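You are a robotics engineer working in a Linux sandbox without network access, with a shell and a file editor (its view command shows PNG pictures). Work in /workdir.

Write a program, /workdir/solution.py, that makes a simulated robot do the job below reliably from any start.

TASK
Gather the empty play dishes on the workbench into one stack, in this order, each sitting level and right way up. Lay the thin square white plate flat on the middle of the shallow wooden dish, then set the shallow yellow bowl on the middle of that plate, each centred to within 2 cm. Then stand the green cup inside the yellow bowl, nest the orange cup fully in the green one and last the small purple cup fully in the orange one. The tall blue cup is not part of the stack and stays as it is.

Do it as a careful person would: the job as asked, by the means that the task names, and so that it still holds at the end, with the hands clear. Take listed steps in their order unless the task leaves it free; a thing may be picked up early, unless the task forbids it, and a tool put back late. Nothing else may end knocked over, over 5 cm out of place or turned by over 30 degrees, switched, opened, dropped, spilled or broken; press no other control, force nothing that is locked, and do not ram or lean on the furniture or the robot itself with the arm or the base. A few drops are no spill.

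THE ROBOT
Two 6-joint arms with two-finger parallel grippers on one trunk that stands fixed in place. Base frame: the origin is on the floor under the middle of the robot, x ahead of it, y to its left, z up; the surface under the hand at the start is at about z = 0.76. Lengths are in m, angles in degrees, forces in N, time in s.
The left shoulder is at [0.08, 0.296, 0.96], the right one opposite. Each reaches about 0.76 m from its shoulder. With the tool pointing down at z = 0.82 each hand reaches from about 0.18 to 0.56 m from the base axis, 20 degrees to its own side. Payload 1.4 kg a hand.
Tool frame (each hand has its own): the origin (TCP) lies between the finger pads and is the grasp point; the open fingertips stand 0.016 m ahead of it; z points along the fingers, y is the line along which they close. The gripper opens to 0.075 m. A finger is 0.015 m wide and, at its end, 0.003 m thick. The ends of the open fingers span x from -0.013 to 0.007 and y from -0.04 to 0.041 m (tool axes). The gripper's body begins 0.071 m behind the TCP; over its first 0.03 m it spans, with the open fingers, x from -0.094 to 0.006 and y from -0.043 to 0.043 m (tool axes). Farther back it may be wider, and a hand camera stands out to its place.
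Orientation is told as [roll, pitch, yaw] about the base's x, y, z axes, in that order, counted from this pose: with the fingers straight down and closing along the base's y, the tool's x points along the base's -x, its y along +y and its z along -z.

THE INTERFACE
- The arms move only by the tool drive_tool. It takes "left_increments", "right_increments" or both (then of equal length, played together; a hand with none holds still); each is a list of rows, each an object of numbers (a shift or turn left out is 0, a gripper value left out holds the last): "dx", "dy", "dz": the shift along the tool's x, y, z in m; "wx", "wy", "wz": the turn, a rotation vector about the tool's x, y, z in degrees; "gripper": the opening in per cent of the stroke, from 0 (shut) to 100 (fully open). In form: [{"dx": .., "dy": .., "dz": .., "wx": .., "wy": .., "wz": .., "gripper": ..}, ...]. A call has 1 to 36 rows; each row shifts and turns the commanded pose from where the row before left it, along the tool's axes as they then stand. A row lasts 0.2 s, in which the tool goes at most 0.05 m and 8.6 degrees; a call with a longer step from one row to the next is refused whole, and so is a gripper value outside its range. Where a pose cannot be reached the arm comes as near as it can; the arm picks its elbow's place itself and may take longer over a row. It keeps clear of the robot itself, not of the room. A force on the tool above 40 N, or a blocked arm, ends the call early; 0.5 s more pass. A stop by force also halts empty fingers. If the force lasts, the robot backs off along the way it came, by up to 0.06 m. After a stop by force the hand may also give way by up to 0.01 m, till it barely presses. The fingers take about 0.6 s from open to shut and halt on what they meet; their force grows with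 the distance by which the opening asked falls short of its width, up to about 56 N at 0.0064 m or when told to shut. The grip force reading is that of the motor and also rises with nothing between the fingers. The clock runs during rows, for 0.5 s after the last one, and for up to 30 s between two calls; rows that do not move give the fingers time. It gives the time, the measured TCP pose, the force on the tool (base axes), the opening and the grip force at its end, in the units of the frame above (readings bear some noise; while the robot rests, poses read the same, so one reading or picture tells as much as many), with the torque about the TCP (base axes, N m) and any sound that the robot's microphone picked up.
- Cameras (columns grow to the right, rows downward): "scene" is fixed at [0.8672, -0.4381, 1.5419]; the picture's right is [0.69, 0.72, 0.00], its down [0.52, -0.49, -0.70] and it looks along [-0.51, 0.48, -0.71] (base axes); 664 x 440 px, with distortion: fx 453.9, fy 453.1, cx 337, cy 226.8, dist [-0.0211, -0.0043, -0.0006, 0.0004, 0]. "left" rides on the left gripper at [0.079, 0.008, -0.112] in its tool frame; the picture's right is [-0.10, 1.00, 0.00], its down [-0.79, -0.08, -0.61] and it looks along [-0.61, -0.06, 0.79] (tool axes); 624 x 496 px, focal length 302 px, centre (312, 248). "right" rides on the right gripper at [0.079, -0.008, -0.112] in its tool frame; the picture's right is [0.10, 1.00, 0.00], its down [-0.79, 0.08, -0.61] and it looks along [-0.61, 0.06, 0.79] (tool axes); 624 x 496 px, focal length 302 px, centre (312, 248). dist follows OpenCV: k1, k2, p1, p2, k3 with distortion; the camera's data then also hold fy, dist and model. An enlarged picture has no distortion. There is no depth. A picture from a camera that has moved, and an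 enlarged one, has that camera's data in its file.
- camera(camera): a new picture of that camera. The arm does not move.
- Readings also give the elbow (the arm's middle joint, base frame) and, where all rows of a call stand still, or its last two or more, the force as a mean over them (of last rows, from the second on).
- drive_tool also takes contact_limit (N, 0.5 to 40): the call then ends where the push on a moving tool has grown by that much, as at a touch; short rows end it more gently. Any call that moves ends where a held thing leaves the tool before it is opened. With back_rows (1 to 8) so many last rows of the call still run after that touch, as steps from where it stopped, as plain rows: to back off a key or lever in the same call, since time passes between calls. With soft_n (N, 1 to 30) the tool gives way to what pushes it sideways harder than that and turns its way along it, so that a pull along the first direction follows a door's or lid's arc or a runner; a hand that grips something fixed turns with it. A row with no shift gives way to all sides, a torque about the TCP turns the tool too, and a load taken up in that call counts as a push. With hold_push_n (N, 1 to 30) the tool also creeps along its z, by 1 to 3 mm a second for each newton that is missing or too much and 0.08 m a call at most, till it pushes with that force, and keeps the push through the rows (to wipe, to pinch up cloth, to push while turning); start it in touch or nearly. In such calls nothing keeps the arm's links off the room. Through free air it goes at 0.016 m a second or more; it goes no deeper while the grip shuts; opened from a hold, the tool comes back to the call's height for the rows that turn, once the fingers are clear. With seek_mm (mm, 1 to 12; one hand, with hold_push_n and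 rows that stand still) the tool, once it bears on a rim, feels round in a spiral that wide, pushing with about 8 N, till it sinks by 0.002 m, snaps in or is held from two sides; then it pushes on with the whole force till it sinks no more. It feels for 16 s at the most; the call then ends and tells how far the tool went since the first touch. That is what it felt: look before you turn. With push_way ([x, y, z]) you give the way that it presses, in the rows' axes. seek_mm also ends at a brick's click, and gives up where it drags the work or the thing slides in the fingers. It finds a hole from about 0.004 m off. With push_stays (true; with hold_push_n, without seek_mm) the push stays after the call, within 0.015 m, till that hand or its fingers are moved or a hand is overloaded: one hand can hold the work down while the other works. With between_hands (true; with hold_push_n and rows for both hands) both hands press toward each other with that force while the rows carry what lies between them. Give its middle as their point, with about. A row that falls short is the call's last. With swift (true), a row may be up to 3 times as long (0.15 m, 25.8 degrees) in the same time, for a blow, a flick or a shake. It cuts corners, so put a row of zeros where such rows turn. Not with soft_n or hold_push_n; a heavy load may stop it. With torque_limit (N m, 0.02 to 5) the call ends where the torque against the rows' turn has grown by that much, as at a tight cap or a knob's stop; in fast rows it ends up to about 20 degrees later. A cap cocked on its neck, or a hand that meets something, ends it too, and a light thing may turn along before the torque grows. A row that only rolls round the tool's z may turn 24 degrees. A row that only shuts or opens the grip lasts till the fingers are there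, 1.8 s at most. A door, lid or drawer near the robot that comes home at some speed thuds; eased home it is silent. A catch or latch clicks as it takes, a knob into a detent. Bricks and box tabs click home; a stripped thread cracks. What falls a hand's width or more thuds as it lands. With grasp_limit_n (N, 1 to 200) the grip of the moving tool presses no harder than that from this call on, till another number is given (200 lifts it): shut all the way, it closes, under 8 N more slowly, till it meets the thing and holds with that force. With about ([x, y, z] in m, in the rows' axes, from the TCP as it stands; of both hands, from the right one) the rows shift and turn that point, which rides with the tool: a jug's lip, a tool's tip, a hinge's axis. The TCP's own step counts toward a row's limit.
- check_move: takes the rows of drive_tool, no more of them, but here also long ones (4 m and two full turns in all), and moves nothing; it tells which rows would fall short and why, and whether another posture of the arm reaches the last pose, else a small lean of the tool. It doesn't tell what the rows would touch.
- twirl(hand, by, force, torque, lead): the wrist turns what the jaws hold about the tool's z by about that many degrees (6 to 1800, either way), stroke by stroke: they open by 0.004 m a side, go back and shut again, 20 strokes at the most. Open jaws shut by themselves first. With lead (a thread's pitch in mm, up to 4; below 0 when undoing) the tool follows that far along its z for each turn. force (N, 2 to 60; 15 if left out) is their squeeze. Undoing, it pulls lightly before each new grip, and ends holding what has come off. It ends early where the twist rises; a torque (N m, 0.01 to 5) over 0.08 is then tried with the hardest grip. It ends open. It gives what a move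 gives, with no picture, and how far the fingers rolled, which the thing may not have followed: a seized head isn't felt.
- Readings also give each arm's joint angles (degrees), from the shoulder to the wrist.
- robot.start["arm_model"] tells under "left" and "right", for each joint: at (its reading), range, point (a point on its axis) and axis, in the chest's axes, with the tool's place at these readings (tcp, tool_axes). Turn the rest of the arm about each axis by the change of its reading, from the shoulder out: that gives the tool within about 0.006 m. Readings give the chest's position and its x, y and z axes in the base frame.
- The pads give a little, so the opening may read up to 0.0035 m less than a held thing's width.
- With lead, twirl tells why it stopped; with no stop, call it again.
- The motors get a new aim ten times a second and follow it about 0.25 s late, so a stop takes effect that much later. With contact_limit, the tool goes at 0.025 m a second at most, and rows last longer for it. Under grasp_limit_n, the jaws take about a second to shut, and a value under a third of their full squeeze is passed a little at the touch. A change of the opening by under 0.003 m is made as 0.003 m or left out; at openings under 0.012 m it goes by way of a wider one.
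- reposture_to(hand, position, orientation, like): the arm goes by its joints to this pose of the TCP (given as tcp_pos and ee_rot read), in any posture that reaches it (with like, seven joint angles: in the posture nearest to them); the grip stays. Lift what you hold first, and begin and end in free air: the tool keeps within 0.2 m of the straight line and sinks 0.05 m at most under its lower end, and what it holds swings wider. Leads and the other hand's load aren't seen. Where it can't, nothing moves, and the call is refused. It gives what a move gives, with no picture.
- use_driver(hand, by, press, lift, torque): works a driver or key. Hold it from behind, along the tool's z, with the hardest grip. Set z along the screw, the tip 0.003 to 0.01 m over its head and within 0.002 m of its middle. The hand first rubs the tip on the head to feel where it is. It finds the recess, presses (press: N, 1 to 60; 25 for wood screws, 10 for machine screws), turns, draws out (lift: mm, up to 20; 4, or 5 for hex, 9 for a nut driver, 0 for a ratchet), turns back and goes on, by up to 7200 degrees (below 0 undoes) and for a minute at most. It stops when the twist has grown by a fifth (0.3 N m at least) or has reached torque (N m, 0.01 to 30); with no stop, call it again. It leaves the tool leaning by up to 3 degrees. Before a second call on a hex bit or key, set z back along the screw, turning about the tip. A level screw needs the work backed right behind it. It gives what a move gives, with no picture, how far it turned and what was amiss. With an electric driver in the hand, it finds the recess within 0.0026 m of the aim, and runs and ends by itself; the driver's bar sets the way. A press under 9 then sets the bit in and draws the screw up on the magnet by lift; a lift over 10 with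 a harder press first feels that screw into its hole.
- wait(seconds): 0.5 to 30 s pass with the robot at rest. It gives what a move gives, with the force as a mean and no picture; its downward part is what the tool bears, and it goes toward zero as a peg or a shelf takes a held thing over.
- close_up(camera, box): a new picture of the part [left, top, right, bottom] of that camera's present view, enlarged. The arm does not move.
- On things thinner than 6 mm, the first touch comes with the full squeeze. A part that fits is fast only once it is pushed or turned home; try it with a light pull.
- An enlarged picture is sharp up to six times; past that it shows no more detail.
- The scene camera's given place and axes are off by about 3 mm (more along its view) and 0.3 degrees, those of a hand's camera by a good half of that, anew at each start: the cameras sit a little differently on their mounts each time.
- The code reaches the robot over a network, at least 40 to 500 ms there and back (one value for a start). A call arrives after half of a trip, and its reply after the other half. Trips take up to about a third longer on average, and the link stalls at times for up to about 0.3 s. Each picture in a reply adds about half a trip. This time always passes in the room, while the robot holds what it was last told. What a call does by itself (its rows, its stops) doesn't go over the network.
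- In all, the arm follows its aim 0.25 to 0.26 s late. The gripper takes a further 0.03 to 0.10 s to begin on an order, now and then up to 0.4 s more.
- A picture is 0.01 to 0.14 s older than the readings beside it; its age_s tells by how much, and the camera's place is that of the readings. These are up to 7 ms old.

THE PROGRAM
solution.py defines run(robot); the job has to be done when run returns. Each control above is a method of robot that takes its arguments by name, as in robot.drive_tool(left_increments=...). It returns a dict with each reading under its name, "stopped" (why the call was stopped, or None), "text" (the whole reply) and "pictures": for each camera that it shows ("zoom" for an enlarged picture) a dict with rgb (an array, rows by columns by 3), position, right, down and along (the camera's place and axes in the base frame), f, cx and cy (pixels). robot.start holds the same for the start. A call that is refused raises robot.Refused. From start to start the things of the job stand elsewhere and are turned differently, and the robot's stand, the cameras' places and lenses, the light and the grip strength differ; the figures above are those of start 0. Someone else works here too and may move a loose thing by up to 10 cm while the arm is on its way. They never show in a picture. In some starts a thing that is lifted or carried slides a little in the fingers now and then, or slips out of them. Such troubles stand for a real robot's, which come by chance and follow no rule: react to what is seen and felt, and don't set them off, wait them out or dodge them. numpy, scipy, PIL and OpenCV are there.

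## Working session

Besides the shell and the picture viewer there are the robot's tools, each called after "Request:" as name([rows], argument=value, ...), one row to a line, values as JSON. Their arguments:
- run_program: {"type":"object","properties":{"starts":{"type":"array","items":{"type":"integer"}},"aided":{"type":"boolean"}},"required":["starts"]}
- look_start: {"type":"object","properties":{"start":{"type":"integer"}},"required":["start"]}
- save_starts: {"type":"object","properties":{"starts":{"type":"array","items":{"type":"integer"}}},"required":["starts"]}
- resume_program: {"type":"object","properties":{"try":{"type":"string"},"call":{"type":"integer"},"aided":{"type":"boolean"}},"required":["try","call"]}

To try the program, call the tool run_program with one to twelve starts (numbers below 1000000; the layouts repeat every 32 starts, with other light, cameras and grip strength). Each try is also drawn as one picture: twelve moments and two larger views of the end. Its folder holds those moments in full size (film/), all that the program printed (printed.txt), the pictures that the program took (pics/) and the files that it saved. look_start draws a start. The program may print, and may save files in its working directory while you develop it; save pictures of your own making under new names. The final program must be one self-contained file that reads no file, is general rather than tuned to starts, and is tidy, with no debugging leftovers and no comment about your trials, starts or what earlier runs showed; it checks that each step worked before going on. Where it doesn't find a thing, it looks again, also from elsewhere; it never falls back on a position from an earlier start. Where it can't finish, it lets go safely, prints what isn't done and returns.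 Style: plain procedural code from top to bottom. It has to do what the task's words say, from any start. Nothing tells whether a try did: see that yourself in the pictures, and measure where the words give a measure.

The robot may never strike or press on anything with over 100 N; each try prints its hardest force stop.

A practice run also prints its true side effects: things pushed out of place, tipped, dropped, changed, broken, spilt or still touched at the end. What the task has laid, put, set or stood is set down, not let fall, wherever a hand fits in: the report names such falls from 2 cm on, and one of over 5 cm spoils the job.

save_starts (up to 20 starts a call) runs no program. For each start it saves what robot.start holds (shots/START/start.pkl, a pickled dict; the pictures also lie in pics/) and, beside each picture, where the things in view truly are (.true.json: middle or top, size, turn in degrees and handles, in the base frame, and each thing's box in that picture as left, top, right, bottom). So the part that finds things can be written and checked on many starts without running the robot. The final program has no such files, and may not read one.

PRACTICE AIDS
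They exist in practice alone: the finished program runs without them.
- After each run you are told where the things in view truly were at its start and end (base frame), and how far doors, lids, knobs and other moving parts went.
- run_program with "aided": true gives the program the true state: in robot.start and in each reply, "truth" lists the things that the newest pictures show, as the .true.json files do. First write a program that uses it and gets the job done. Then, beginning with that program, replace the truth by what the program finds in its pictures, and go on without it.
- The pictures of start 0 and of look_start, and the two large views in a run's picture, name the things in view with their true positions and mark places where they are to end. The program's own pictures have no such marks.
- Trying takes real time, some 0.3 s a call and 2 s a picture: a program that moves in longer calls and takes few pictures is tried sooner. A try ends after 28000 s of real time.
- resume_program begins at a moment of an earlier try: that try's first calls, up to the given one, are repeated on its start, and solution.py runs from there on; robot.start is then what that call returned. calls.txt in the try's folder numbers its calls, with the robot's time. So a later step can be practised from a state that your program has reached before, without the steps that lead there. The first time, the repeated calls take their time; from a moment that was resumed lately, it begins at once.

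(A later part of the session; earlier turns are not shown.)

View /tmp/a.png

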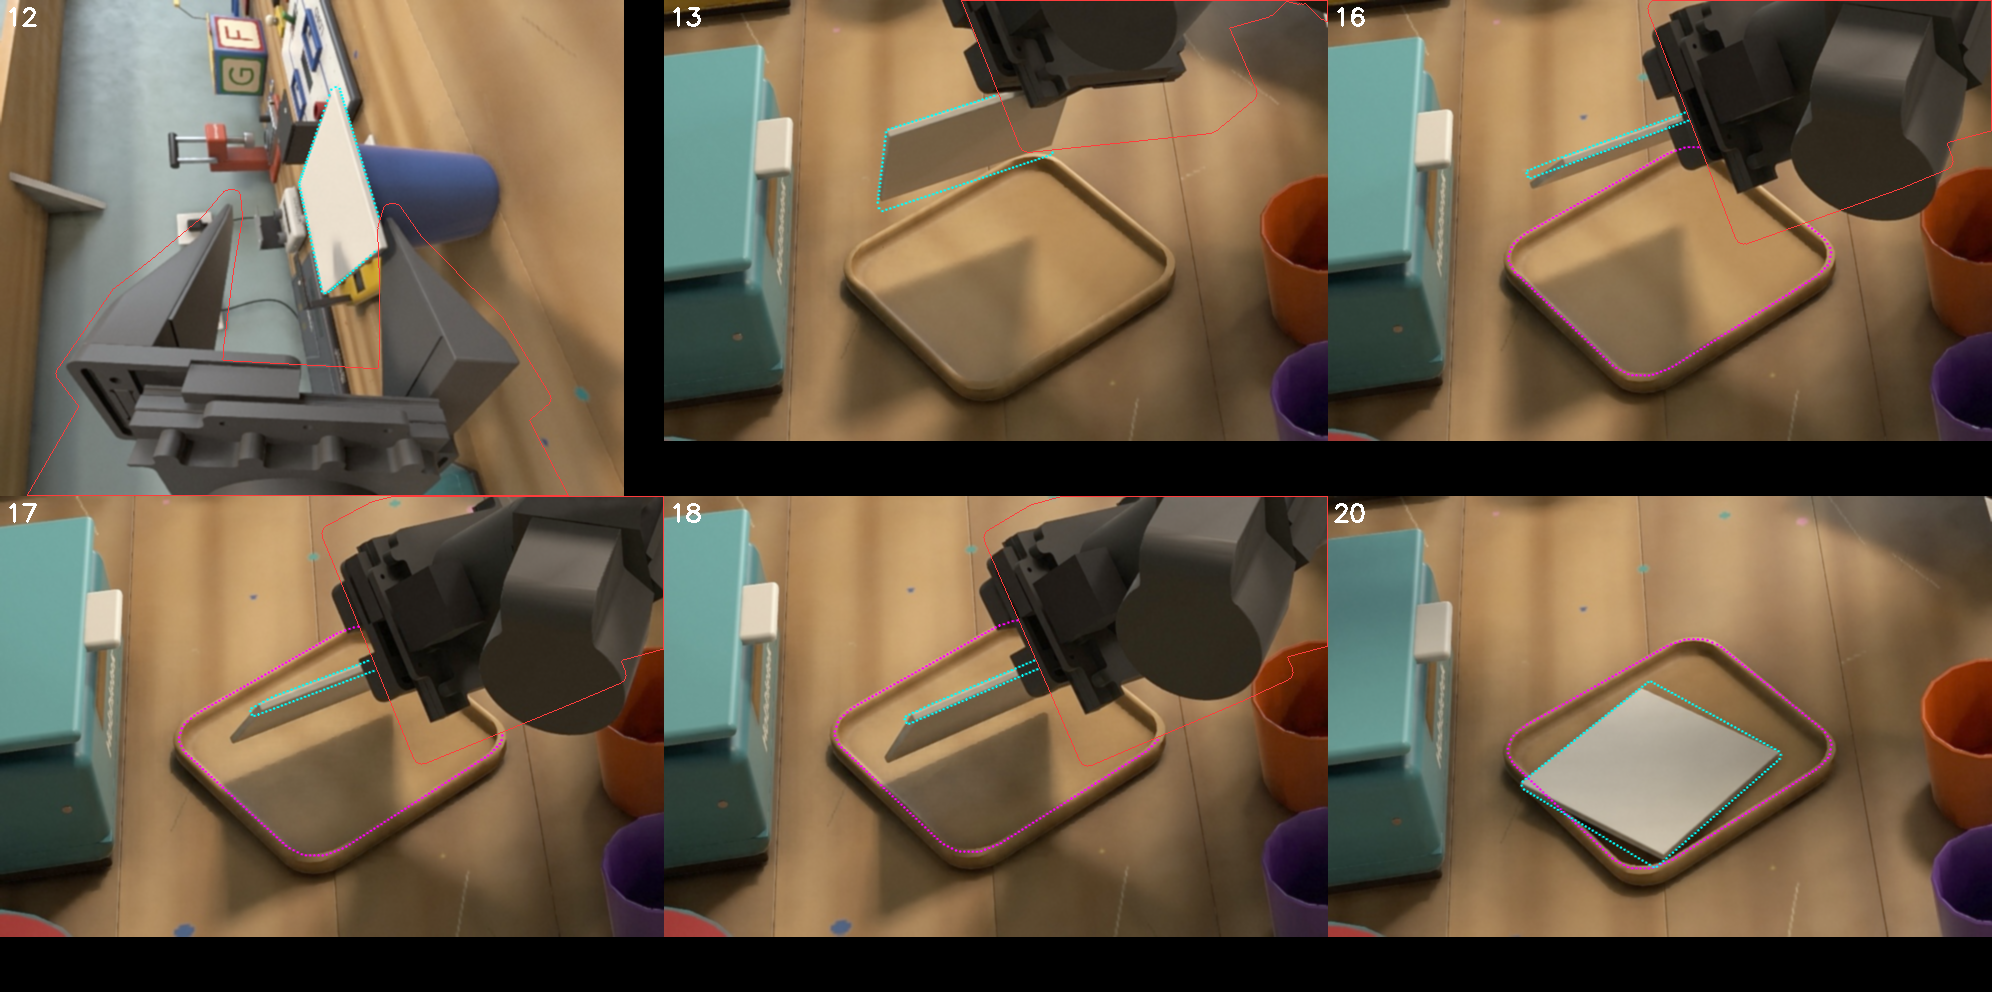

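```bash
cd /workdir; ls; ls dev; wc -l dev/p?_*.py; cat dev/build.sh; cat dev/force.py
```

```text
__pycache__
dev
pics
runs
shots
solution.py
start0
bench.py
bench2.py
bench3.py
build.sh
col.py
common.py
e1.py
e2.py
e3.py
ed.py
f.png
fails.py
fing.py
force.py
g.png
hook.py
hs.py
kin.py
l.png
lg.sh
lib0.py
lq.sh
p1_head.py
p2_vision.py
p3_arm.py
p4_look.py
p5_steps.py
p6_main.py
reach.py
reach2.py
scene0.png
scene1.png
scene2.png
scene3.png
show.py
st.sh
t1.py
t10.py
t11.py
t12.py
t13.py
t14.py
t15.py
t16.py
t17.py
t18.py
t19.py
t2.py
t20.py
t21.py
t22.py
t23.py
t24.py
t25.py
t26.py
t27.py
t28.py
t29.py
t3.py
t30.py
t31.py
t32.py
t33.py
t34.py
t35.py
t36.py
t37.py
t38.py
t39.py
t4.py
t40.py
t41.py
t42.py
t43.py
t44.py
t45.py
t5.py
t6.py
t7.py
t8.py
t9.py
v.py
v1
v2
v3
vis1.py
x1.py
z.png
zoom.py
zoomfit.py
  134 dev/p1_head.py
  331 dev/p2_vision.py
  261 dev/p3_arm.py
  180 dev/p4_look.py
  526 dev/p5_steps.py
  203 dev/p6_main.py
 1635 total
#!/bin/bash
cd /workdir/dev
cat p1_head.py p2_vision.py p3_arm.py p4_look.py p5_steps.py p6_main.py > /tmp/all.py
if [ "$1" = dev ]; then cat /tmp/all.py hook.py > ../solution.py; elif [ "$1" = x ]; then (grep -v '^ *DBG' /tmp/all.py; cat x1.py) > ../solution.py; else grep -v '^ *DBG' /tmp/all.py > ../solution.py; fi
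python3 -m py_compile ../solution.py && wc -l ../solution.py
_wc, _lay, _cp = worth_centring, lay_plate, centre_plate
_S.forced = 0; _S.returned = 0
def worth_centring(job):
    if stacked(job) == ['plate'] and job.held is None:
        T = _S.T; d = (np.array(T['plate']['centre']) - T['dish']['centre']) * 1000
        print('SUM', f"extent {plate_extent(job)*1000:.1f} off {d} yaw {(T['plate']['yaw']-T['dish']['yaw']+45)%90-45} tilt {T['plate']['tilt']} dish {T['dish']['centre']}")
        _S.forced += 1
        return False
    return _wc(job)
def lay_plate(job):
    if not _S.returned and FORCE_RETURN:
        _S.returned = 1; stand_by(job); return_plate(job); raise Trouble('forced return')
    _lay(job)
def take_vessel(job, kind): raise KeyboardInterrupt
_run2 = _run
def _run(robot):
    try: _run2(robot)
    except KeyboardInterrupt: pass
FORCE_RETURN = False
```

```bash
cd /workdir/dev; cat p1_head.py p3_arm.py
```

```text
"""Stack the play dishes: plate on the wooden dish, bowl on the plate, then the three cups."""
from types import SimpleNamespace

import cv2
import numpy as np
from scipy.spatial.transform import Rotation

# Lengths are in m.  A pose is a pair (position, rotation matrix) in the base frame.
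# A piece's own frame has its origin in the middle of its underside, with z up.
UP = np.array([0.0, 0.0, 1.0])
BENCH = 0.76
PLATE_HALF, PLATE_THICK = 0.045, 0.004
DISH_RIM, DISH_INSIDE, DISH_HEIGHT, DISH_FLOOR = 0.063, 0.0613, 0.012, 0.004
WALL, FLOOR = 0.002, 0.004
BOX_HEIGHT = 0.092
# The vessels: rim radius, foot radius and height, and their number of flat sides.
ROUND = {"bowl": (0.0525, 0.0363, 0.041), "green": (0.0399, 0.0355, 0.060),
         "orange": (0.0349, 0.031, 0.056), "purple": (0.0293, 0.0255, 0.052),
         "blue": (0.037, 0.028, 0.100)}
SIDES = {"bowl": 20, "green": 16, "orange": 16, "purple": 16, "blue": 16}
# Lowest hue, highest hue and least saturation, once the bench's wood is balanced to WOOD.
HUES = {"bowl": (35, 58, 0.64), "green": (70, 150, 0.40), "orange": (-6, 23, 0.66),
        "purple": (245, 335, 0.28), "blue": (205, 255, 0.2), "box": (100, 205, 0.07),
        "dish": (23, 41, 0.3)}
WOOD = np.array([1.0, 0.745, 0.47])
SQUARE = np.array([[1.0, 1, 0], [-1, 1, 0], [-1, -1, 0], [1, -1, 0]])
ORDER = ["dish", "plate", "bowl", "green", "orange", "purple"]
# Height of each piece's underside in the finished stack.
SEATS = dict(zip(ORDER, BENCH + np.cumsum([0, DISH_FLOOR, PLATE_THICK, 0.0095, FLOOR, FLOOR])))
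# At first the plate lies on the blue cup.
PERCH = BENCH + ROUND["blue"][2]
CUPS, NESTED = ORDER[3:], ORDER[4:]
# The green cup's foot is wider than the bowl's floor.  It rests in the sloping wall, where it can swivel
# about a point this high on its axis.
SWIVEL = 0.014
# How far the cups may lean (degrees) before they are straightened, by the cup that is on top.
MOST_LEAN = {"green": 4.0, "orange": 3.5, "purple": 5.0}
AREA = (0.1, 0.8, -0.75, 0.75)
WORKPLACE = np.mgrid[0.3:0.66:0.05, -0.4:0.56:0.05, BENCH:BENCH + 0.11:0.1].reshape(3, -1).T
MOST_TRIES = 7
# The effort (see there) beyond which a hand leaves the stacking of a vessel to the other one.
RELAY = 5.0
# A place on the bench that both hands reach with ease.
MIDDLE = np.array([0.38, 0, BENCH]), np.eye(3)

# The arms: shoulder places, link lengths and joint ranges (degrees).
SHOULDERS = {"left": np.array([0.06, 0.3, 0.96]), "right": np.array([0.06, -0.3, 0.96])}
SHOULDER, UPPER_ARM, FOREARM, WRIST, HAND, HAND_OFFSET = 0.02, 0.264, 0.2522, 0.0741, 0.166, 0.0443
ELBOW_OFFSET = 13.76
LOWEST = np.array([-120.0, -85, 28, -87, -87, -116])
HIGHEST = np.array([120.0, 116, 172, 87, 87, 116])
FRICTION = np.array([0.13, 0.7, 0.3, 0.2, 0.25, 0.25])
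DOWN = np.diag([-1.0, 1.0, -1.0])
CAMERA = np.array([0.079, 0.0, -0.112])
STROKE, TIP, PINCH_OPENING, LAY_OPENING = 0.075, 0.016, 0.03, 0.05
# Cuts through a finger, from its tip back: z, least x, greatest x and thickness (tool axes).
FINGER = [(0.016, -0.005, 0.007, 0.003), (-0.008, -0.019, 0.007, 0.007), (-0.035, -0.04, 0.007, 0.016),
          (-0.05, -0.065, 0.007, 0.022), (-0.075, -0.094, 0.007, 0.022)]


class Trouble(Exception):
    """A step did not go as it should."""


# ---------------------------------------------------------------- geometry

def unit(v):
    return v / np.maximum(np.linalg.norm(v, axis=-1, keepdims=True), 1e-9)


def turn(rotvec):
    return Rotation.from_rotvec(rotvec).as_matrix()


def rotvec_of(R):
    return Rotation.from_matrix(R).as_rotvec()


def degrees_between(Ra, Rb):
    return np.degrees(np.linalg.norm(rotvec_of(Ra.T @ Rb)))


def compose(a, b):
    return a[0] + a[1] @ b[0], a[1] @ b[1]


def shifted(pose, shift):
    return pose[0] + shift, pose[1]


def inverse(a):
    return -a[1].T @ a[0], a[1].T


def placed(pose, points):
    return pose[0] + points @ pose[1].T


def upright(x, y, z, yaw=0.0):
    return np.array([x, y, z], float), turn(yaw * UP)


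def yaw_of(R):
    return np.arctan2(R[1, 0] - R[0, 1], R[0, 0] + R[1, 1])


def tilt_of(R):
    return np.degrees(np.arccos(np.clip(R[2, 2], -1, 1)))


def levelling(axis, way=UP):
    """The smallest rotation that makes this axis point up, or another way."""
    return turn(unit(np.cross(axis, way)) * np.arccos(np.clip(axis @ way, -1, 1)))


def ring(count):
    angles = np.arange(count) * 2 * np.pi / count
    return np.stack([np.cos(angles), np.sin(angles), 0 * angles], 1)


def corners(kind):
    """Corner points of a piece in its own frame, the upper ones first."""
    if kind == "plate":
        return np.vstack([PLATE_HALF * SQUARE + PLATE_THICK * UP, PLATE_HALF * SQUARE])
    if kind == "dish":
        arc = np.radians([0, 30, 60, 90])
        quarter = DISH_RIM - 0.019 + 0.019 * np.stack([np.cos(arc), np.sin(arc)], 1)
        quarter = np.c_[quarter, np.zeros(4)]
        rim = np.vstack([quarter @ turn(k * np.pi / 2 * UP).T for k in range(4)])
        return np.vstack([rim + (DISH_HEIGHT - 0.001) * UP, rim])
    rim, foot, height = ROUND[kind]
    return np.vstack([rim * ring(SIDES[kind]) + height * UP, foot * ring(SIDES[kind])])




# ---------------------------------------------------------------- the arms

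def joints_for(hand, p, R):
    """Joint angles for one or many tool poses; the arm comes out straight where it is too short."""
    x, z = R[..., 0], R[..., 2]
    wrist = p - HAND_OFFSET * x - HAND * z - SHOULDERS[hand]
    swing = np.arctan2(wrist[..., 1], wrist[..., 0])
    out = np.stack([np.cos(swing), np.sin(swing), 0 * swing], -1)
    pitch = np.arctan2(-(z * out).sum(-1), -z[..., 2]) + np.pi
    far = (wrist * out).sum(-1) - SHOULDER - WRIST * np.sin(pitch)
    high = wrist[..., 2] - WRIST * np.cos(pitch)
    cosine = (far ** 2 + high ** 2 - UPPER_ARM ** 2 - FOREARM ** 2) / (2 * UPPER_ARM * FOREARM)
    bend = np.arccos(np.clip(cosine, -1, np.cos(np.radians(LOWEST[2] - ELBOW_OFFSET))))
    lift = np.arctan2(far, high) - np.arctan2(FOREARM * np.sin(bend), UPPER_ARM + FOREARM * np.cos(bend))
    elbow = bend + np.radians(ELBOW_OFFSET)
    sway = np.arcsin(np.clip((z * np.cross(UP, out)).sum(-1), -1, 1))
    unrolled = np.cos(pitch)[..., None] * out - np.sin(pitch)[..., None] * UP
    roll = np.arctan2((np.cross(unrolled, x) * z).sum(-1), (unrolled * x).sum(-1))
    return np.degrees(np.stack([swing, lift, elbow, pitch - lift - elbow, sway, roll], -1))


def arm_at(hand, joints):
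    """The tool's pose at these joint angles, and the places of shoulder, elbow and the two wrist joints."""
    swing, lift, elbow, flex, sway, roll = np.moveaxis(np.radians(joints)[..., None], -2, 0)
    out = np.concatenate([np.cos(swing), np.sin(swing), 0 * swing], -1)

    def way(angle):
        return np.sin(angle) * out + np.cos(angle) * UP

    pitch = lift + elbow + flex
    links = np.cumsum([SHOULDERS[hand] + SHOULDER * out, UPPER_ARM * way(lift),
                       FOREARM * way(lift + elbow - np.radians(ELBOW_OFFSET)), WRIST * way(pitch)], 0)
    z = np.cos(sway) * way(pitch) + np.sin(sway) * np.cross(UP, out)
    x = np.cos(roll) * way(pitch + np.pi / 2) + np.sin(roll) * np.cross(z, way(pitch + np.pi / 2))
    return (links[3] + HAND_OFFSET * x + HAND * z, np.stack([x, np.cross(z, x), z], -1)), links


def arm_balls(hand, p, R, opening):
    """Centres and radii of balls that fill the fingers, the hand with its camera and the forearm."""
    finger = [(0.001, 0.0015, 0.011, 0.006), (-0.002, 0.0025, 0.0, 0.009), (-0.008, 0.004, -0.015, 0.014),
              (-0.004, 0.008, -0.035, 0.012), (-0.028, 0.008, -0.035, 0.012), (-0.005, 0.011, -0.058, 0.014),
              (-0.035, 0.011, -0.058, 0.014), (-0.06, 0.011, -0.06, 0.014), (-0.082, 0.011, -0.068, 0.014)]
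    balls = [(x, side * (opening / 2 + y), z, r) for side in (1, -1) for x, y, z, r in finger]
    balls += [(x, y, -0.09, 0.021) for x in (-0.075, -0.044, -0.013) for y in (-0.027, 0.027)]
    balls += [(-0.044, 0, -0.125, 0.036), (-0.044, 0, -0.166, 0.045),
              (0.01, 0, -0.125, 0.015), (0.045, 0, -0.125, 0.015), (0.085, 0, -0.12, 0.025)]
    balls = np.array(balls)
    _, elbow, wrist, _ = arm_at(hand, joints_for(hand, p, R))[1]
    forearm = [wrist + t * (elbow - wrist) for t in (0, 0.2, 0.4, 0.6, 0.8, 1)]
    centres = [p[..., None, :] + np.einsum("...ij,nj->...ni", R, balls[:, :3]), np.stack(forearm, -2)]
    return np.concatenate(centres, -2), np.r_[balls[:, 3], [0.045] * len(forearm)]


def arm_shape(hand, pose, opening):
    """Centres and radii of balls that cover a whole arm, the fingers' first."""
    centres, radii = arm_balls(hand, *pose, opening)
    shoulder, elbow, wrist, _ = arm_at(hand, joints_for(hand, *pose))[1]
    return np.vstack([centres, np.linspace(shoulder, elbow, 6), wrist]), np.r_[radii, [0.045] * 6, 0.065]


def screened(job, hand, pose, points):
    """How many of these points an arm at this pose would hide from the scene camera."""
    centres, radii = arm_shape(hand, pose, 0.0)
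    rays, offsets = unit(job.eye - points)[:, None], centres[None] - points[:, None]
    close = np.linalg.norm(np.cross(offsets, rays), axis=2) < radii + 0.005
    return (close & ((offsets * rays).sum(2) > 0)).any(1).sum()


def gaps(job, centres, radii, ignore=()):
    """The least distance of these balls from the bench, the robot's stand, the box and the pieces."""
    solids = [(kind in ROUND, pose, corners(kind).max(0)) for kind, pose in job.things.items() if kind not in ignore]
    solids += [(False, upright(0.03, 0, BENCH), np.array([0.11, 0.445, 0.085]))]
    solids += [(True, upright(x, y, BENCH), np.array([0.05, 0.05, 0.23])) for x, y, _ in SHOULDERS.values()]
    solids += [(False, *job.box)] if job.box else []
    nearest = centres[..., 2] - BENCH + 0.005
    for is_round, (p, R), size in solids:
        local = (centres - p) @ R
        if is_round:
            aside = np.maximum(np.linalg.norm(local[..., :2], axis=-1) - size[0], 0)
        else:
            aside = np.linalg.norm(np.maximum(abs(local[..., :2]) - size[:2], 0), axis=-1)
        nearest = np.minimum(nearest, np.hypot(aside, np.maximum(abs(local[..., 2] - size[2] / 2) - size[2] / 2, 0)))
    return (nearest - radii).min(-1)


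def leeway(job, hand, pose):
    """How far each joint is from its stops at a tool pose: 0 at a stop, 1 or more at ease."""
    joints = joints_for(hand, *as_read(job, hand, pose))
    return np.minimum(joints - LOWEST, HIGHEST - joints) / [20, 20, 60, 24, 20, 25]


def effort(job, hand, pose, opening, ignore=(), fixed=False):
    """How awkward tool poses are: 0 for easy ones, 1000 or more for those that won't do.
    Where the work fixes the poses, narrow margins cost much but still do.
    Ways of holding the hand that were already tried on the present piece count against them."""
    room = leeway(job, hand, pose)
    gap = gaps(job, *arm_balls(hand, *pose, opening), ignore)
    strain = (np.clip(1 - room, 0, 1) ** 2 * [3, 3, 11, 6, 4, 3]).sum(-1) + 4 * np.clip(1 - gap / 0.035, 0, 1) ** 2
    strain += sum(np.exp(5 * ((pose[1] * R).sum((-1, -2)) - 3)) for R in job.tried[job.kind])
    if fixed:
        strain += 30 * np.clip(1 - room.min(-1) / 0.6, 0, 1) ** 2 + 80 * np.clip(1 - gap / 0.014, 0, 1) ** 2
    least_room, least_gap = (0.05, 0.002) if fixed else (0.12, 0.006)
    return strain + 1000 * ((room < least_room).any(-1) | (gap < least_gap))


def read_pose(job, hand):
    turned = Rotation.from_euler("xyz", job.now[hand + "_ee_rot"], degrees=True)
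    return np.array(job.now[hand + "_tcp_pos"], float), turned.as_matrix() @ DOWN


def tool(job, hand):
    """The tool's pose: its reading, corrected by the error that the cameras last showed."""
    (p, R), (shift, lean) = read_pose(job, hand), job.error[hand]
    return p + shift, lean @ R


def as_read(job, hand, pose):
    """What the readings show when the tool truly is at this pose."""
    shift, lean = job.error[hand]
    return pose[0] - shift, lean.T @ pose[1]


def correct(job, hand, true_pose):
    p, R = read_pose(job, hand)
    job.error[hand] = true_pose[0] - p, true_pose[1] @ R.T


def send(job, hand, rows, **options):
    job.active = hand
    try:
        reply = job.robot.drive_tool(**{hand + "_increments": rows}, **options)
    except job.robot.Refused as refusal:
        raise Trouble(f"a move of the {hand} arm was refused: {refusal}") from refusal
    job.now.update(reply)
    if reply["stopped"]:
        raise Trouble(f"the {hand} arm was stopped: {reply['stopped']}")


def drive(job, hand, poses, step, opening=None):
    """Move the tool through the poses in straight lines, by at most step in a row.  Friction leaves
    each joint behind its aim, so the aims lead the way by that much."""
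    p, R = read_pose(job, hand)
    resting = joints_for(hand, p, R)
    aims = [resting + job.lead[hand]]
    for pose in poses:
        goal, facing = as_read(job, hand, pose)
        twist = rotvec_of(R.T @ facing)
        count = int(max(np.linalg.norm(goal - p) / step, np.linalg.norm(twist) / min(5 * step, 0.1))) + 1
        for t in np.arange(1, count + 1) / count:
            joints = joints_for(hand, p + t * (goal - p), R @ turn(t * twist))
            moving = abs(joints - resting) > 0.1
            job.lead[hand] = np.where(moving, FRICTION * np.sign(joints - resting), job.lead[hand])
            resting = np.where(moving, joints, resting)
            aims.append(joints + job.lead[hand])
        p, R = goal, facing
    way = list(zip(*arm_at(hand, np.array(aims))[0]))
    rows = []
    for before, after in zip(way, way[1:]):
        move, turned = compose(inverse(before), after)
        values = np.r_[move, np.degrees(rotvec_of(turned))].tolist()
        rows.append(dict(zip(("dx", "dy", "dz", "wx", "wy", "wz"), values)))
    if opening is not None:
        rows[0]["gripper"] = 100 * opening / STROKE
    for first in range(0, len(rows), 35):
        last = min(first + 35, len(rows))
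        send(job, hand, rows[first:last] + [{"dx": 0.0}])
        if np.linalg.norm(read_pose(job, hand)[0] - way[last][0]) > 0.04:
            raise Trouble(f"the {hand} arm cannot follow its way")


def reach(job, hand, pose, step=0.008, within=0.0015):
    """Go straight to a pose and make up for what the soft joints leave short."""
    if leeway(job, hand, pose).min() < 0.04:
        raise Trouble(f"the {hand} arm would come to its limits")
    for _ in range(5):
        p, R = tool(job, hand)
        if np.linalg.norm(p - pose[0]) < within and degrees_between(R, pose[1]) < 1.5:
            return
        drive(job, hand, [pose], step)
    if np.linalg.norm(tool(job, hand)[0] - pose[0]) > max(0.006, within):
        raise Trouble(f"the {hand} arm falls short of its aim")


def touch_down(job, hand):
    """Sink until the soft arm, held up by what it carries, lags by more than friction accounts for."""
    height = tool(job, hand)[0][2]
    for _ in range(8):
        drive(job, hand, [shifted(tool(job, hand), -0.005 * UP)], 0.003)
        height -= 0.005
        pose = tool(job, hand)
        lag = pose[0][2] - height
        if lag > 0.0075:
            job.lead[hand] = job.lead[hand] + joints_for(hand, *shifted(pose, -lag * UP)) - joints_for(hand, *pose)
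            return
    raise Trouble(f"the {hand} hand feels nothing under its load")


def grip(job, hand, *openings, force=200):
    rows = [{"gripper": 100 * opening / STROKE} for opening in openings]
    send(job, hand, rows + [{"dx": 0.0}], grasp_limit_n=force)


def travel(job, hand, goal, opening=None):
    """Go to a pose along an even change of the joints, high enough to clear everything.
    A vessel in the hand stays level on the way."""
    shift, lean = job.error[hand]
    ends = read_pose(job, hand), as_read(job, hand, goal)
    first, last = (np.clip(joints_for(hand, *pose), LOWEST + 2, HIGHEST - 2) for pose in ends)
    count = int(max(abs(last - first).max() / 4, np.linalg.norm(ends[1][0] - ends[0][0]) / 0.015)) + 2
    p, R = arm_at(hand, np.linspace(first, last, count))[0]
    held = job.held if job.held is not None and job.held.hand == hand else None
    if held and held.kind != "plate":
        R = np.array([levelling(S @ held.pose[1][:, 2], lean.T @ UP) @ S for S in R])
    width = max(job.now[hand + "_opening"], opening or 0)
    clearance = 0.025 if held else 0.045
    ways = []
    for height in np.arange(p[:, 2].min(), 1.05, 0.01).tolist() or [0]:
        joints = joints_for(hand, np.c_[p[:, :2], np.maximum(p[:, 2], height)], R)
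        places, facings = arm_at(hand, np.clip(joints, LOWEST + 2, HIGHEST - 2))[0]
        way = places + shift, lean @ facings
        gap = gaps(job, *arm_balls(hand, *way, width))
        if held:
            load = way[0][:, None] + np.einsum("kij,nj->kni", way[1], placed(held.pose, corners(held.kind)))
            gap = np.minimum(gap, gaps(job, load, 0.0))
        ways.append((min(gap.min(), clearance), -height, way))
        if gap.min() >= clearance:
            break
    way = max(ways, key=lambda way: way[:2])[2]
    drive(job, hand, list(zip(*way)) + [goal], 0.018 if held else 0.025, opening)


def park(job, hand):
    """Take an empty hand up and round to its own side, until the scene camera sees the bench past it."""
    side = np.sign(SHOULDERS[hand][1])
    poses = [arm_at(hand, np.array([side * swing, 0, 85, 70, 0, 0]))[0] for swing in (45, 60, 75, 90, 105)]
    pose = min(poses, key=lambda pose: screened(job, hand, pose, WORKPLACE))
    if np.linalg.norm(tool(job, hand)[0] - pose[0]) > 0.04:
        travel(job, hand, pose)


def stand_by(job):
    """Swing the loaded hand to a place over the bench from which it does not hide the stack."""
    held, hand = job.held, job.held.hand
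    joints = joints_for(hand, *shifted(held.taken, 0.06 * UP))
    stack = job.things["dish"][0] + np.vstack([radius * ring(12) for radius in (0.03, 0.07, 0.12)])
    places = []
    for swing in range(-70, 71, 10):
        pose = arm_at(hand, joints + [swing, 0, 0, 0, 0, 0])[0]
        load = compose(pose, held.pose)
        cost = screened(job, hand, pose, stack) + effort(job, hand, pose, 0.0) + abs(swing) / 30
        cost += 100 * (gaps(job, placed(load, corners(held.kind)), 0.0) < 0.025)
        places.append((cost + 100 * (swing != 0) * (load[0][0] < 0.35 or abs(load[0][1]) > 0.45), pose))
    travel(job, hand, min(places, key=lambda place: place[0])[1])


def make_room(job, hand):
    for other in SHOULDERS:
        if other != hand:
            park(job, other)
```

```bash
cd /workdir/dev; cat p4_look.py p6_main.py
```

```text
# ---------------------------------------------------------------- looking

def cover(view, points, margin):
    """Mark what lies behind the hull of these points as not to be trusted."""
    if ((points - view["pos"]) @ view["axes"][2]).min() > 0.01:
        hull = cv2.convexHull(np.clip(project(view, points), -5000, 5000).astype(np.int32))
        cv2.fillConvexPoly(view["free"], hull, 0)
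        cv2.polylines(view["free"], [hull], True, 0, 2 * margin)


def cover_hand(job, view, hand, margin):
    pose = tool(job, hand)
    half = job.now[hand + "_opening"] / 2
    for side in (1, -1):
        cuts = [[(x, side * (half + y), z) for x in (low, high) for y in (0, thick)] for z, low, high, thick in FINGER]
        for near, far in zip(cuts, cuts[1:]):
            cover(view, placed(pose, np.array(near + far)), margin)
    body = [(x, y, z) for x in (-0.094, 0.007) for y in (-0.05, 0.05) for z in (-0.071, -0.1)]
    cover(view, placed(pose, np.array(body)), margin)


def hand_view(job, hand):
    """A new picture of a hand's camera."""
    job.now.update(job.robot.camera(camera=hand))
    picture = job.now["pictures"][hand]
    job.gain[hand] = colour_gain(picture, job.gain[hand])
    view = make_view(picture, job.gain[hand])
    shift, lean = job.error[hand]
    p = read_pose(job, hand)[0]
    view["pos"] = p + shift + lean @ (view["pos"] - p)
    view["axes"] = view["axes"] @ lean.T
    cover_hand(job, view, hand, 6)
    return view


def scene_view(job, around=None):
    """A new picture of the scene camera, enlarged around a place if one is given."""
    if around is None:
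        job.now.update(job.robot.camera(camera="scene"))
        job.scene = view = make_view(job.now["pictures"]["scene"], job.gain["scene"])
    else:
        size = np.array(job.scene["free"].shape[::-1])
        half = size / size[1] * 0.11 * job.scene["f"] / np.linalg.norm(around - job.eye)
        middle = np.clip(project(job.scene, around), half, size - half)
        job.now.update(job.robot.close_up(camera="scene", box=np.r_[middle - half, middle + half].astype(int).tolist()))
        view = make_view(job.now["pictures"]["zoom"], job.gain["scene"])
    for hand in SHOULDERS:
        cover_hand(job, view, hand, int(0.004 * view["f"]))
        centres, radii = arm_shape(hand, tool(job, hand), 0.0)
        for centre, radius in zip(centres[18:], radii[18:]):
            cover(view, centre + radius * ring(12) @ view["axes"], int(0.004 * view["f"]))
    return view


def occluders(job, kind):
    others = {other: pose for other, pose in job.things.items() if other != kind}
    if job.held is not None and job.held.kind != kind:
        others[job.held.kind] = compose(tool(job, job.held.hand), job.held.pose)
    return list(others.items())


def near(p, distance):
    return p[0] - distance, p[0] + distance, p[1] - distance, p[1] + distance


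def convincing(kind, agree, seen, least_seen=0.3):
    """Whether a fit shows the piece.  Wood on wood, two sides of the dish may hardly show."""
    return seen > least_seen and agree > (0.44 if kind == "dish" else 0.55)


def fit_level(job, view, kind):
    """The best fit of a piece that stands level about where it was."""
    known = job.things[kind]
    starts = [known] + [start for start, _ in search(view, kind, known[0][2], near(known[0], 0.025))]
    fits = [fit(view, kind, start, (0.005, 0.0005, 0.3, 5), occluders(job, kind)) for start in starts]
    pose, agree, seen = max(fits, key=agreement)
    return upright(*pose[0][:2], known[0][2], yaw_of(pose[1])), agree, seen


def check_hold(job, view):
    """Measure where the held vessel sits in the fingers, in which it may have slid or swung.
    A swing cannot be told from a rim that is seen edge-on while the foot is out of sight."""
    held = job.held
    hand_pose, others = tool(job, held.hand), occluders(job, held.kind)
    expected, pads = compose(hand_pose, held.pose), placed(hand_pose, 0.01 * UP)
    rim, foot = np.split(placed(expected, corners(held.kind)), 2)
    blind = unit(view["pos"] - rim.mean(0))[2] < 0.25 and hidden(view, foot, others).mean() > 0.7
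    spread = 0.004, 0.004, 0.7 if blind and held.measured else 5, 10
    best = expected, 0.0, 0.0
    for swing in np.radians([0] if blind else [0, 8, -8, 16, -16, 26, -26]):
        if best[1] < 0.85:
            swung = compose((pads, turn(swing * hand_pose[1][:, 1])), shifted(expected, -pads))
            best = max(best, fit(view, held.kind, swung, spread, others), key=agreement)
    if held.measured:
        firm = fit(view, held.kind, expected, (0.0004, 0.0004, 0.3, 0.5), others)
        best = firm if firm[1] > best[1] - 0.08 else best
    pose, agree, seen = best
    if not convincing(held.kind, agree, seen, 0.2):
        raise Trouble(f"the {held.kind} is not in the fingers")
    held.pose, held.measured = compose(inverse(hand_pose), pose), True


def sight(job, hand, kind, wide):
    """Look at a standing piece with the hand's camera.  How it seems shifted and tilted tells
    how far the hand is from its reading."""
    view = hand_view(job, hand)
    if job.held is not None:
        check_hold(job, view)
    known, others = job.things[kind], occluders(job, kind)
    spread = (0.012, 0.012, 3, 5) if wide else (0.001, 0.003, 0.5, 0.5) if kind == "plate" else (0.004, 0.003, 1.5, 5)
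    group = [(kind, known)] + [(other, pose) for other, pose in job.things.items()
                               if other not in (kind, "dish") and np.linalg.norm((pose[0] - known[0])[:2]) < 0.03]
    fits = []
    for start in [known] + (search_across(view, group, others, 0.04, 3) if wide else []):
        move = compose(start, inverse(known))
        moved = [(other, compose(move, pose) if other in job.things else pose) for other, pose in others]
        fits.append(fit(view, kind, known, spread, moved, start))
    pose, agree, seen = max(fits, key=agreement)
    sure = convincing(kind, agree, seen, 0.18 if agree > 0.75 else 0.3) if wide else agree > 0.45 and seen > 0.15
    if not sure or np.linalg.norm(pose[0] - known[0]) > 0.04:
        raise Trouble(f"the {kind} is not where it was")
    if kind in ROUND:
        job.things[kind] = known = known[0], levelling(pose[1][:, 2], known[1][:, 2]) @ pose[1]
    correct(job, hand, compose(known, compose(inverse(pose), tool(job, hand))))


def plausible(view, kind, pose):
    """Whether a plate up in the air has something dark and bluish under it, and a dish is not just
    the edge of the box."""
    if pose[0][2] == PERCH:
        wall = pose[0] + 0.022 * unit((view["pos"] - pose[0]) * [1, 1, 0]) - np.linspace(0.02, 0.09, 15)[:, None] * UP
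        wall = wall[~hidden(view, wall, [("plate", pose)])]
        if len(wall) < 3:
            return True
        face, cup = median_colour(view, placed(pose, 0.02 * ring(8))), median_colour(view, wall)
        return cup[0] < 0.7 * face[0] and cup[2] > 0.85 * cup[1]
    floor = project(view, placed(pose, 0.035 * ring(16))[None])
    return kind != "dish" or sample(colour_mask(view, "box"), floor).mean() < 0.5


def pick_out(job, view, kind):
    """Search a whole picture for a piece that stands level where such a piece may stand.
    A hand's camera is trusted only for what it sees steeply."""
    places = [(PERCH if kind == "plate" else BENCH, AREA)]
    if kind != "dish" and "dish" in job.things:
        places += [(SEATS[kind], near(job.things["dish"][0], 0.04))]
    from_afar = view is job.scene
    # Other white things on the bench have corners, too.
    best = 0.7 if kind == "plate" and from_afar else 0.0, None
    for z, area in places:
        for start, score in search(view, kind, z, area, 30 if kind == "plate" else 6):
            by_obstacle = gaps(job, np.r_[start[0][:2], BENCH + 0.08][None], 0.0, job.things) < 0.02
            grazing = not from_afar and unit(view["pos"] - start[0])[2] < 0.6
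            if score < 0.2 or by_obstacle or grazing or not plausible(view, kind, start):
                continue
            close = scene_view(job, start[0] + 0.02 * UP) if from_afar else view
            pose, agree, seen = fit(close, kind, start, (0.01, 0.001, 0.3, 15), occluders(job, kind))
            if convincing(kind, agree, seen, 0.4) and agree > best[0]:
                best = agree, upright(*pose[0][:2], z, yaw_of(pose[1]))
            if best[0] > 0.8:
                return best[1]
    return best[1]


def find(job, kind):
    """Search for a piece with the scene camera and then with the hands' cameras from several places."""
    job.things.pop(kind, None)
    pose = pick_out(job, job.scene, kind)
    for hand in SHOULDERS:
        for swing in (-40, -10, 25):
            if pose is None and job.held is None:
                make_room(job, hand)
                joints = np.array([swing * np.sign(SHOULDERS[hand][1]), 5, 82, 84, 0, 0])
                travel(job, hand, arm_at(hand, joints)[0], STROKE)
                pose = pick_out(job, hand_view(job, hand), kind)
    if pose is None:
        raise Trouble(f"the {kind} is not found")
    job.things[kind] = pose


# ---------------------------------------------------------------- the job

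def begin(robot):
    job = SimpleNamespace(robot=robot, now=dict(robot.start), things={}, box=None, held=None, refuge=None,
                          kind="plate", active="left", tried={kind: [] for kind in ORDER})
    job.eye = np.array(robot.start["pictures"]["scene"]["position"], float)
    job.error = {hand: (np.zeros(3), np.eye(3)) for hand in SHOULDERS}
    job.lead = {hand: np.zeros(6) for hand in SHOULDERS}
    job.gain = {name: colour_gain(picture, np.ones(3)) for name, picture in robot.start["pictures"].items()}
    return job


def still_there(job, view, kind):
    """Whether a level piece is seen about where it was; its place is brought up to date."""
    pose, agree, seen = fit_level(job, view, kind)
    if convincing(kind, agree, seen):
        job.things[kind] = pose
    return convincing(kind, agree, seen)


def settled(job, view, kind, pose):
    """The pose of a cup that sits all the way down, as told by the middle of its rim alone."""
    p, R = seat_of(job, kind)
    height, axis = ROUND[kind][2], R[:, 2]
    ray = placed(pose, height * UP) - view["pos"]
    rim = view["pos"] + ray * ((p - view["pos"]) @ axis + height) / (ray @ axis)
    if np.linalg.norm(rim - p - height * axis) > 0.007:
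        return pose
    if kind == "green":
        return swivelled(job, pose, rim)
    return rim - height * axis, levelling(pose[1][:, 2], axis) @ pose[1]


def measure(job, view, kind):
    """Measure how a piece sits in the stack.  Returns whether it is seen there."""
    if kind in ("plate", "bowl") and (still_there(job, view, kind) or kind != stacked(job)[-1]):
        return True
    known, others = job.things[kind], occluders(job, kind)
    seat = seat_of(job, kind) if support_of(kind) in job.things else known
    spread = (0.003, 0.008, 4, 10) if kind in NESTED else (0.004, 0.002, 4, 10)
    if kind not in CUPS:
        spread = (0.01, 0.003, 6, 10)
    starts = [known] + search_across(view, [(kind, known)], others, 0.03, 1)
    pose, agree, seen = best_fit(view, kind, (seat[0], known[1]), spread, others, starts)
    if convincing(kind, agree, seen):
        supported = kind in CUPS and support_of(kind) in job.things
        job.things[kind] = settled(job, view, kind, pose) if supported else pose
    return convincing(kind, agree, seen)


def stacked(job):
    """The pieces that lie on the dish, from the bottom up."""
    if "dish" not in job.things:
        return []
    return [kind for kind in ORDER[1:] if kind in job.things and on_dish(job, job.things[kind])]


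def fault(job, kind):
    """What is wrong with a piece's place in the stack, or None."""
    if kind not in stacked(job) or support_of(kind) not in ["dish"] + stacked(job):
        return "is not in the stack"
    p, R = compose(inverse(seat_of(job, kind)), job.things[kind])
    if p[2] > (0.011 if kind in NESTED else 0.008):
        return "does not sit all the way down"
    if np.hypot(*p[:2]) > (0.019 if kind == "plate" else 0.015):
        return "is off the middle"
    if tilt_of(R) > (3 if kind == "bowl" else 9):
        return "is not level"
    if stacked(job) == ["plate"] and plate_extent(job) > DISH_INSIDE:
        return "rests on the rim of the dish"
    return None


def worth_centring(job):
    """Whether the bare plate lies so near the dish's rim that it may rest on it."""
    return (job.held is None and stacked(job) == ["plate"] and len(job.tried["plate"]) < MOST_TRIES - 2
            and (fault(job, "plate") or plate_extent(job) > DISH_INSIDE - 0.0012))


def cups_seated(job):
    return "green" in stacked(job) and not any(fault(job, kind) for kind in stacked(job) if kind in CUPS)


def leaning(job):
    return cups_seated(job) and tilt_of(job.things["green"][1]) > MOST_LEAN[stacked(job)[-1]]


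def worth_straightening(job):
    """Whether the cups lean in the bowl or have pushed it off the middle.  The last tries are kept for the latter."""
    left = MOST_TRIES - len(job.tried["green"])
    return job.held is None and cups_seated(job) and (left > 1 and fault(job, "bowl") or left > 3 and leaning(job))


def check_stack(job):
    """Find the dish and measure what lies on it.  A top piece that is not seen there is forgotten."""
    stack, before = stacked(job), job.things.get("dish")
    view = before and scene_view(job, before[0] + 0.03 * UP)
    if not before or not still_there(job, view, "dish"):
        load = {kind: job.things.pop(kind) for kind in stack}
        find(job, "dish")
        job.things.update(load)
        view = scene_view(job, job.things["dish"][0] + 0.03 * UP)
    for kind in stack:
        job.things[kind] = shifted(job.things[kind], job.things["dish"][0] - before[0])
    for kind in stack:
        if not measure(job, view, kind) and kind == stack[-1]:
            del job.things[kind]
    DBG2(job)


def survey(job):
    """Take the free hands out of the way and look where everything is."""
    for hand in SHOULDERS:
        if job.held is None or job.held.hand != hand:
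            park(job, hand)
    scene_view(job)
    if not job.things:
        find(job, "plate")
    if job.things.get("plate", (UP,))[0][2] == PERCH:
        job.things["blue"] = upright(*job.things["plate"][0][:2], BENCH)
    check_stack(job)
    job.box = job.box or find_box(job.scene, job.things["dish"][0])
    if job.held is None:
        for kind in ORDER[1:]:
            if kind not in stacked(job) and not (kind in job.things and still_there(job, job.scene, kind)):
                find(job, kind)


def next_piece(job):
    """The top piece of the stack if it is worth setting again, else the first that is missing, or None."""
    stack = stacked(job)
    if job.held is None and stack and stack[-1] != "plate" and fault(job, stack[-1]) and len(job.tried[stack[-1]]) < 4:
        return stack[-1]
    return next((kind for kind in ORDER[1:] if kind not in stack), None)


def back_off(job):
    """Get the hands away from the pieces after a step went wrong."""
    if job.held is not None:
        grip(job, job.held.hand, 0.0, 0.0)
        if not holding(job, job.held.hand):
            job.held = None
    if job.refuge is not None:
        hand, pose = job.refuge
        job.refuge = None
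        drive(job, hand, [pose], 0.008)
    if job.held is not None:
        stand_by(job)


def give_up(job):
    """Empty the hands safely and take them clear."""
    for _ in range(3):
        try:
            back_off(job)
            if job.held is not None:
                set_aside(job)
            for hand in SHOULDERS:
                park(job, hand)
            return
        except Trouble as trouble:
            print(f"Could not let go: {trouble}.")


def run(robot):
    job = begin(robot)
    while len(job.tried[job.kind]) < MOST_TRIES:
        try:
            back_off(job)
            survey(job)
            kind = next_piece(job)
            if worth_centring(job):
                job.kind = "plate"
                centre_plate(job)
            elif worth_straightening(job):
                job.kind = "green"
                straighten_cups(job)
            elif kind is None:
                break
            elif job.held is not None and job.held.kind != kind:
                job.kind = kind
                set_aside(job)
            elif kind == "plate":
                job.kind = kind
                if job.held is None:
                    take_plate(job)
                lay_plate(job)
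            else:
                job.kind = kind
                if job.held is None:
                    take_vessel(job, kind)
                stack_vessel(job)
        except Trouble as trouble:
            print(f"Trying again: {trouble}.")
            DBG3(job, trouble)
        job.tried[job.kind].append(tool(job, job.active)[1])
    else:
        give_up(job)
    faults = [f"the {kind} {fault(job, kind)}" for kind in ORDER[1:] if fault(job, kind)]
    faults += [f"the cups lean by {tilt_of(job.things['green'][1]):.0f} degrees"] if leaning(job) else []
    print("Not done: " + "; ".join(faults) + "." if faults else "The stack is complete.")
```

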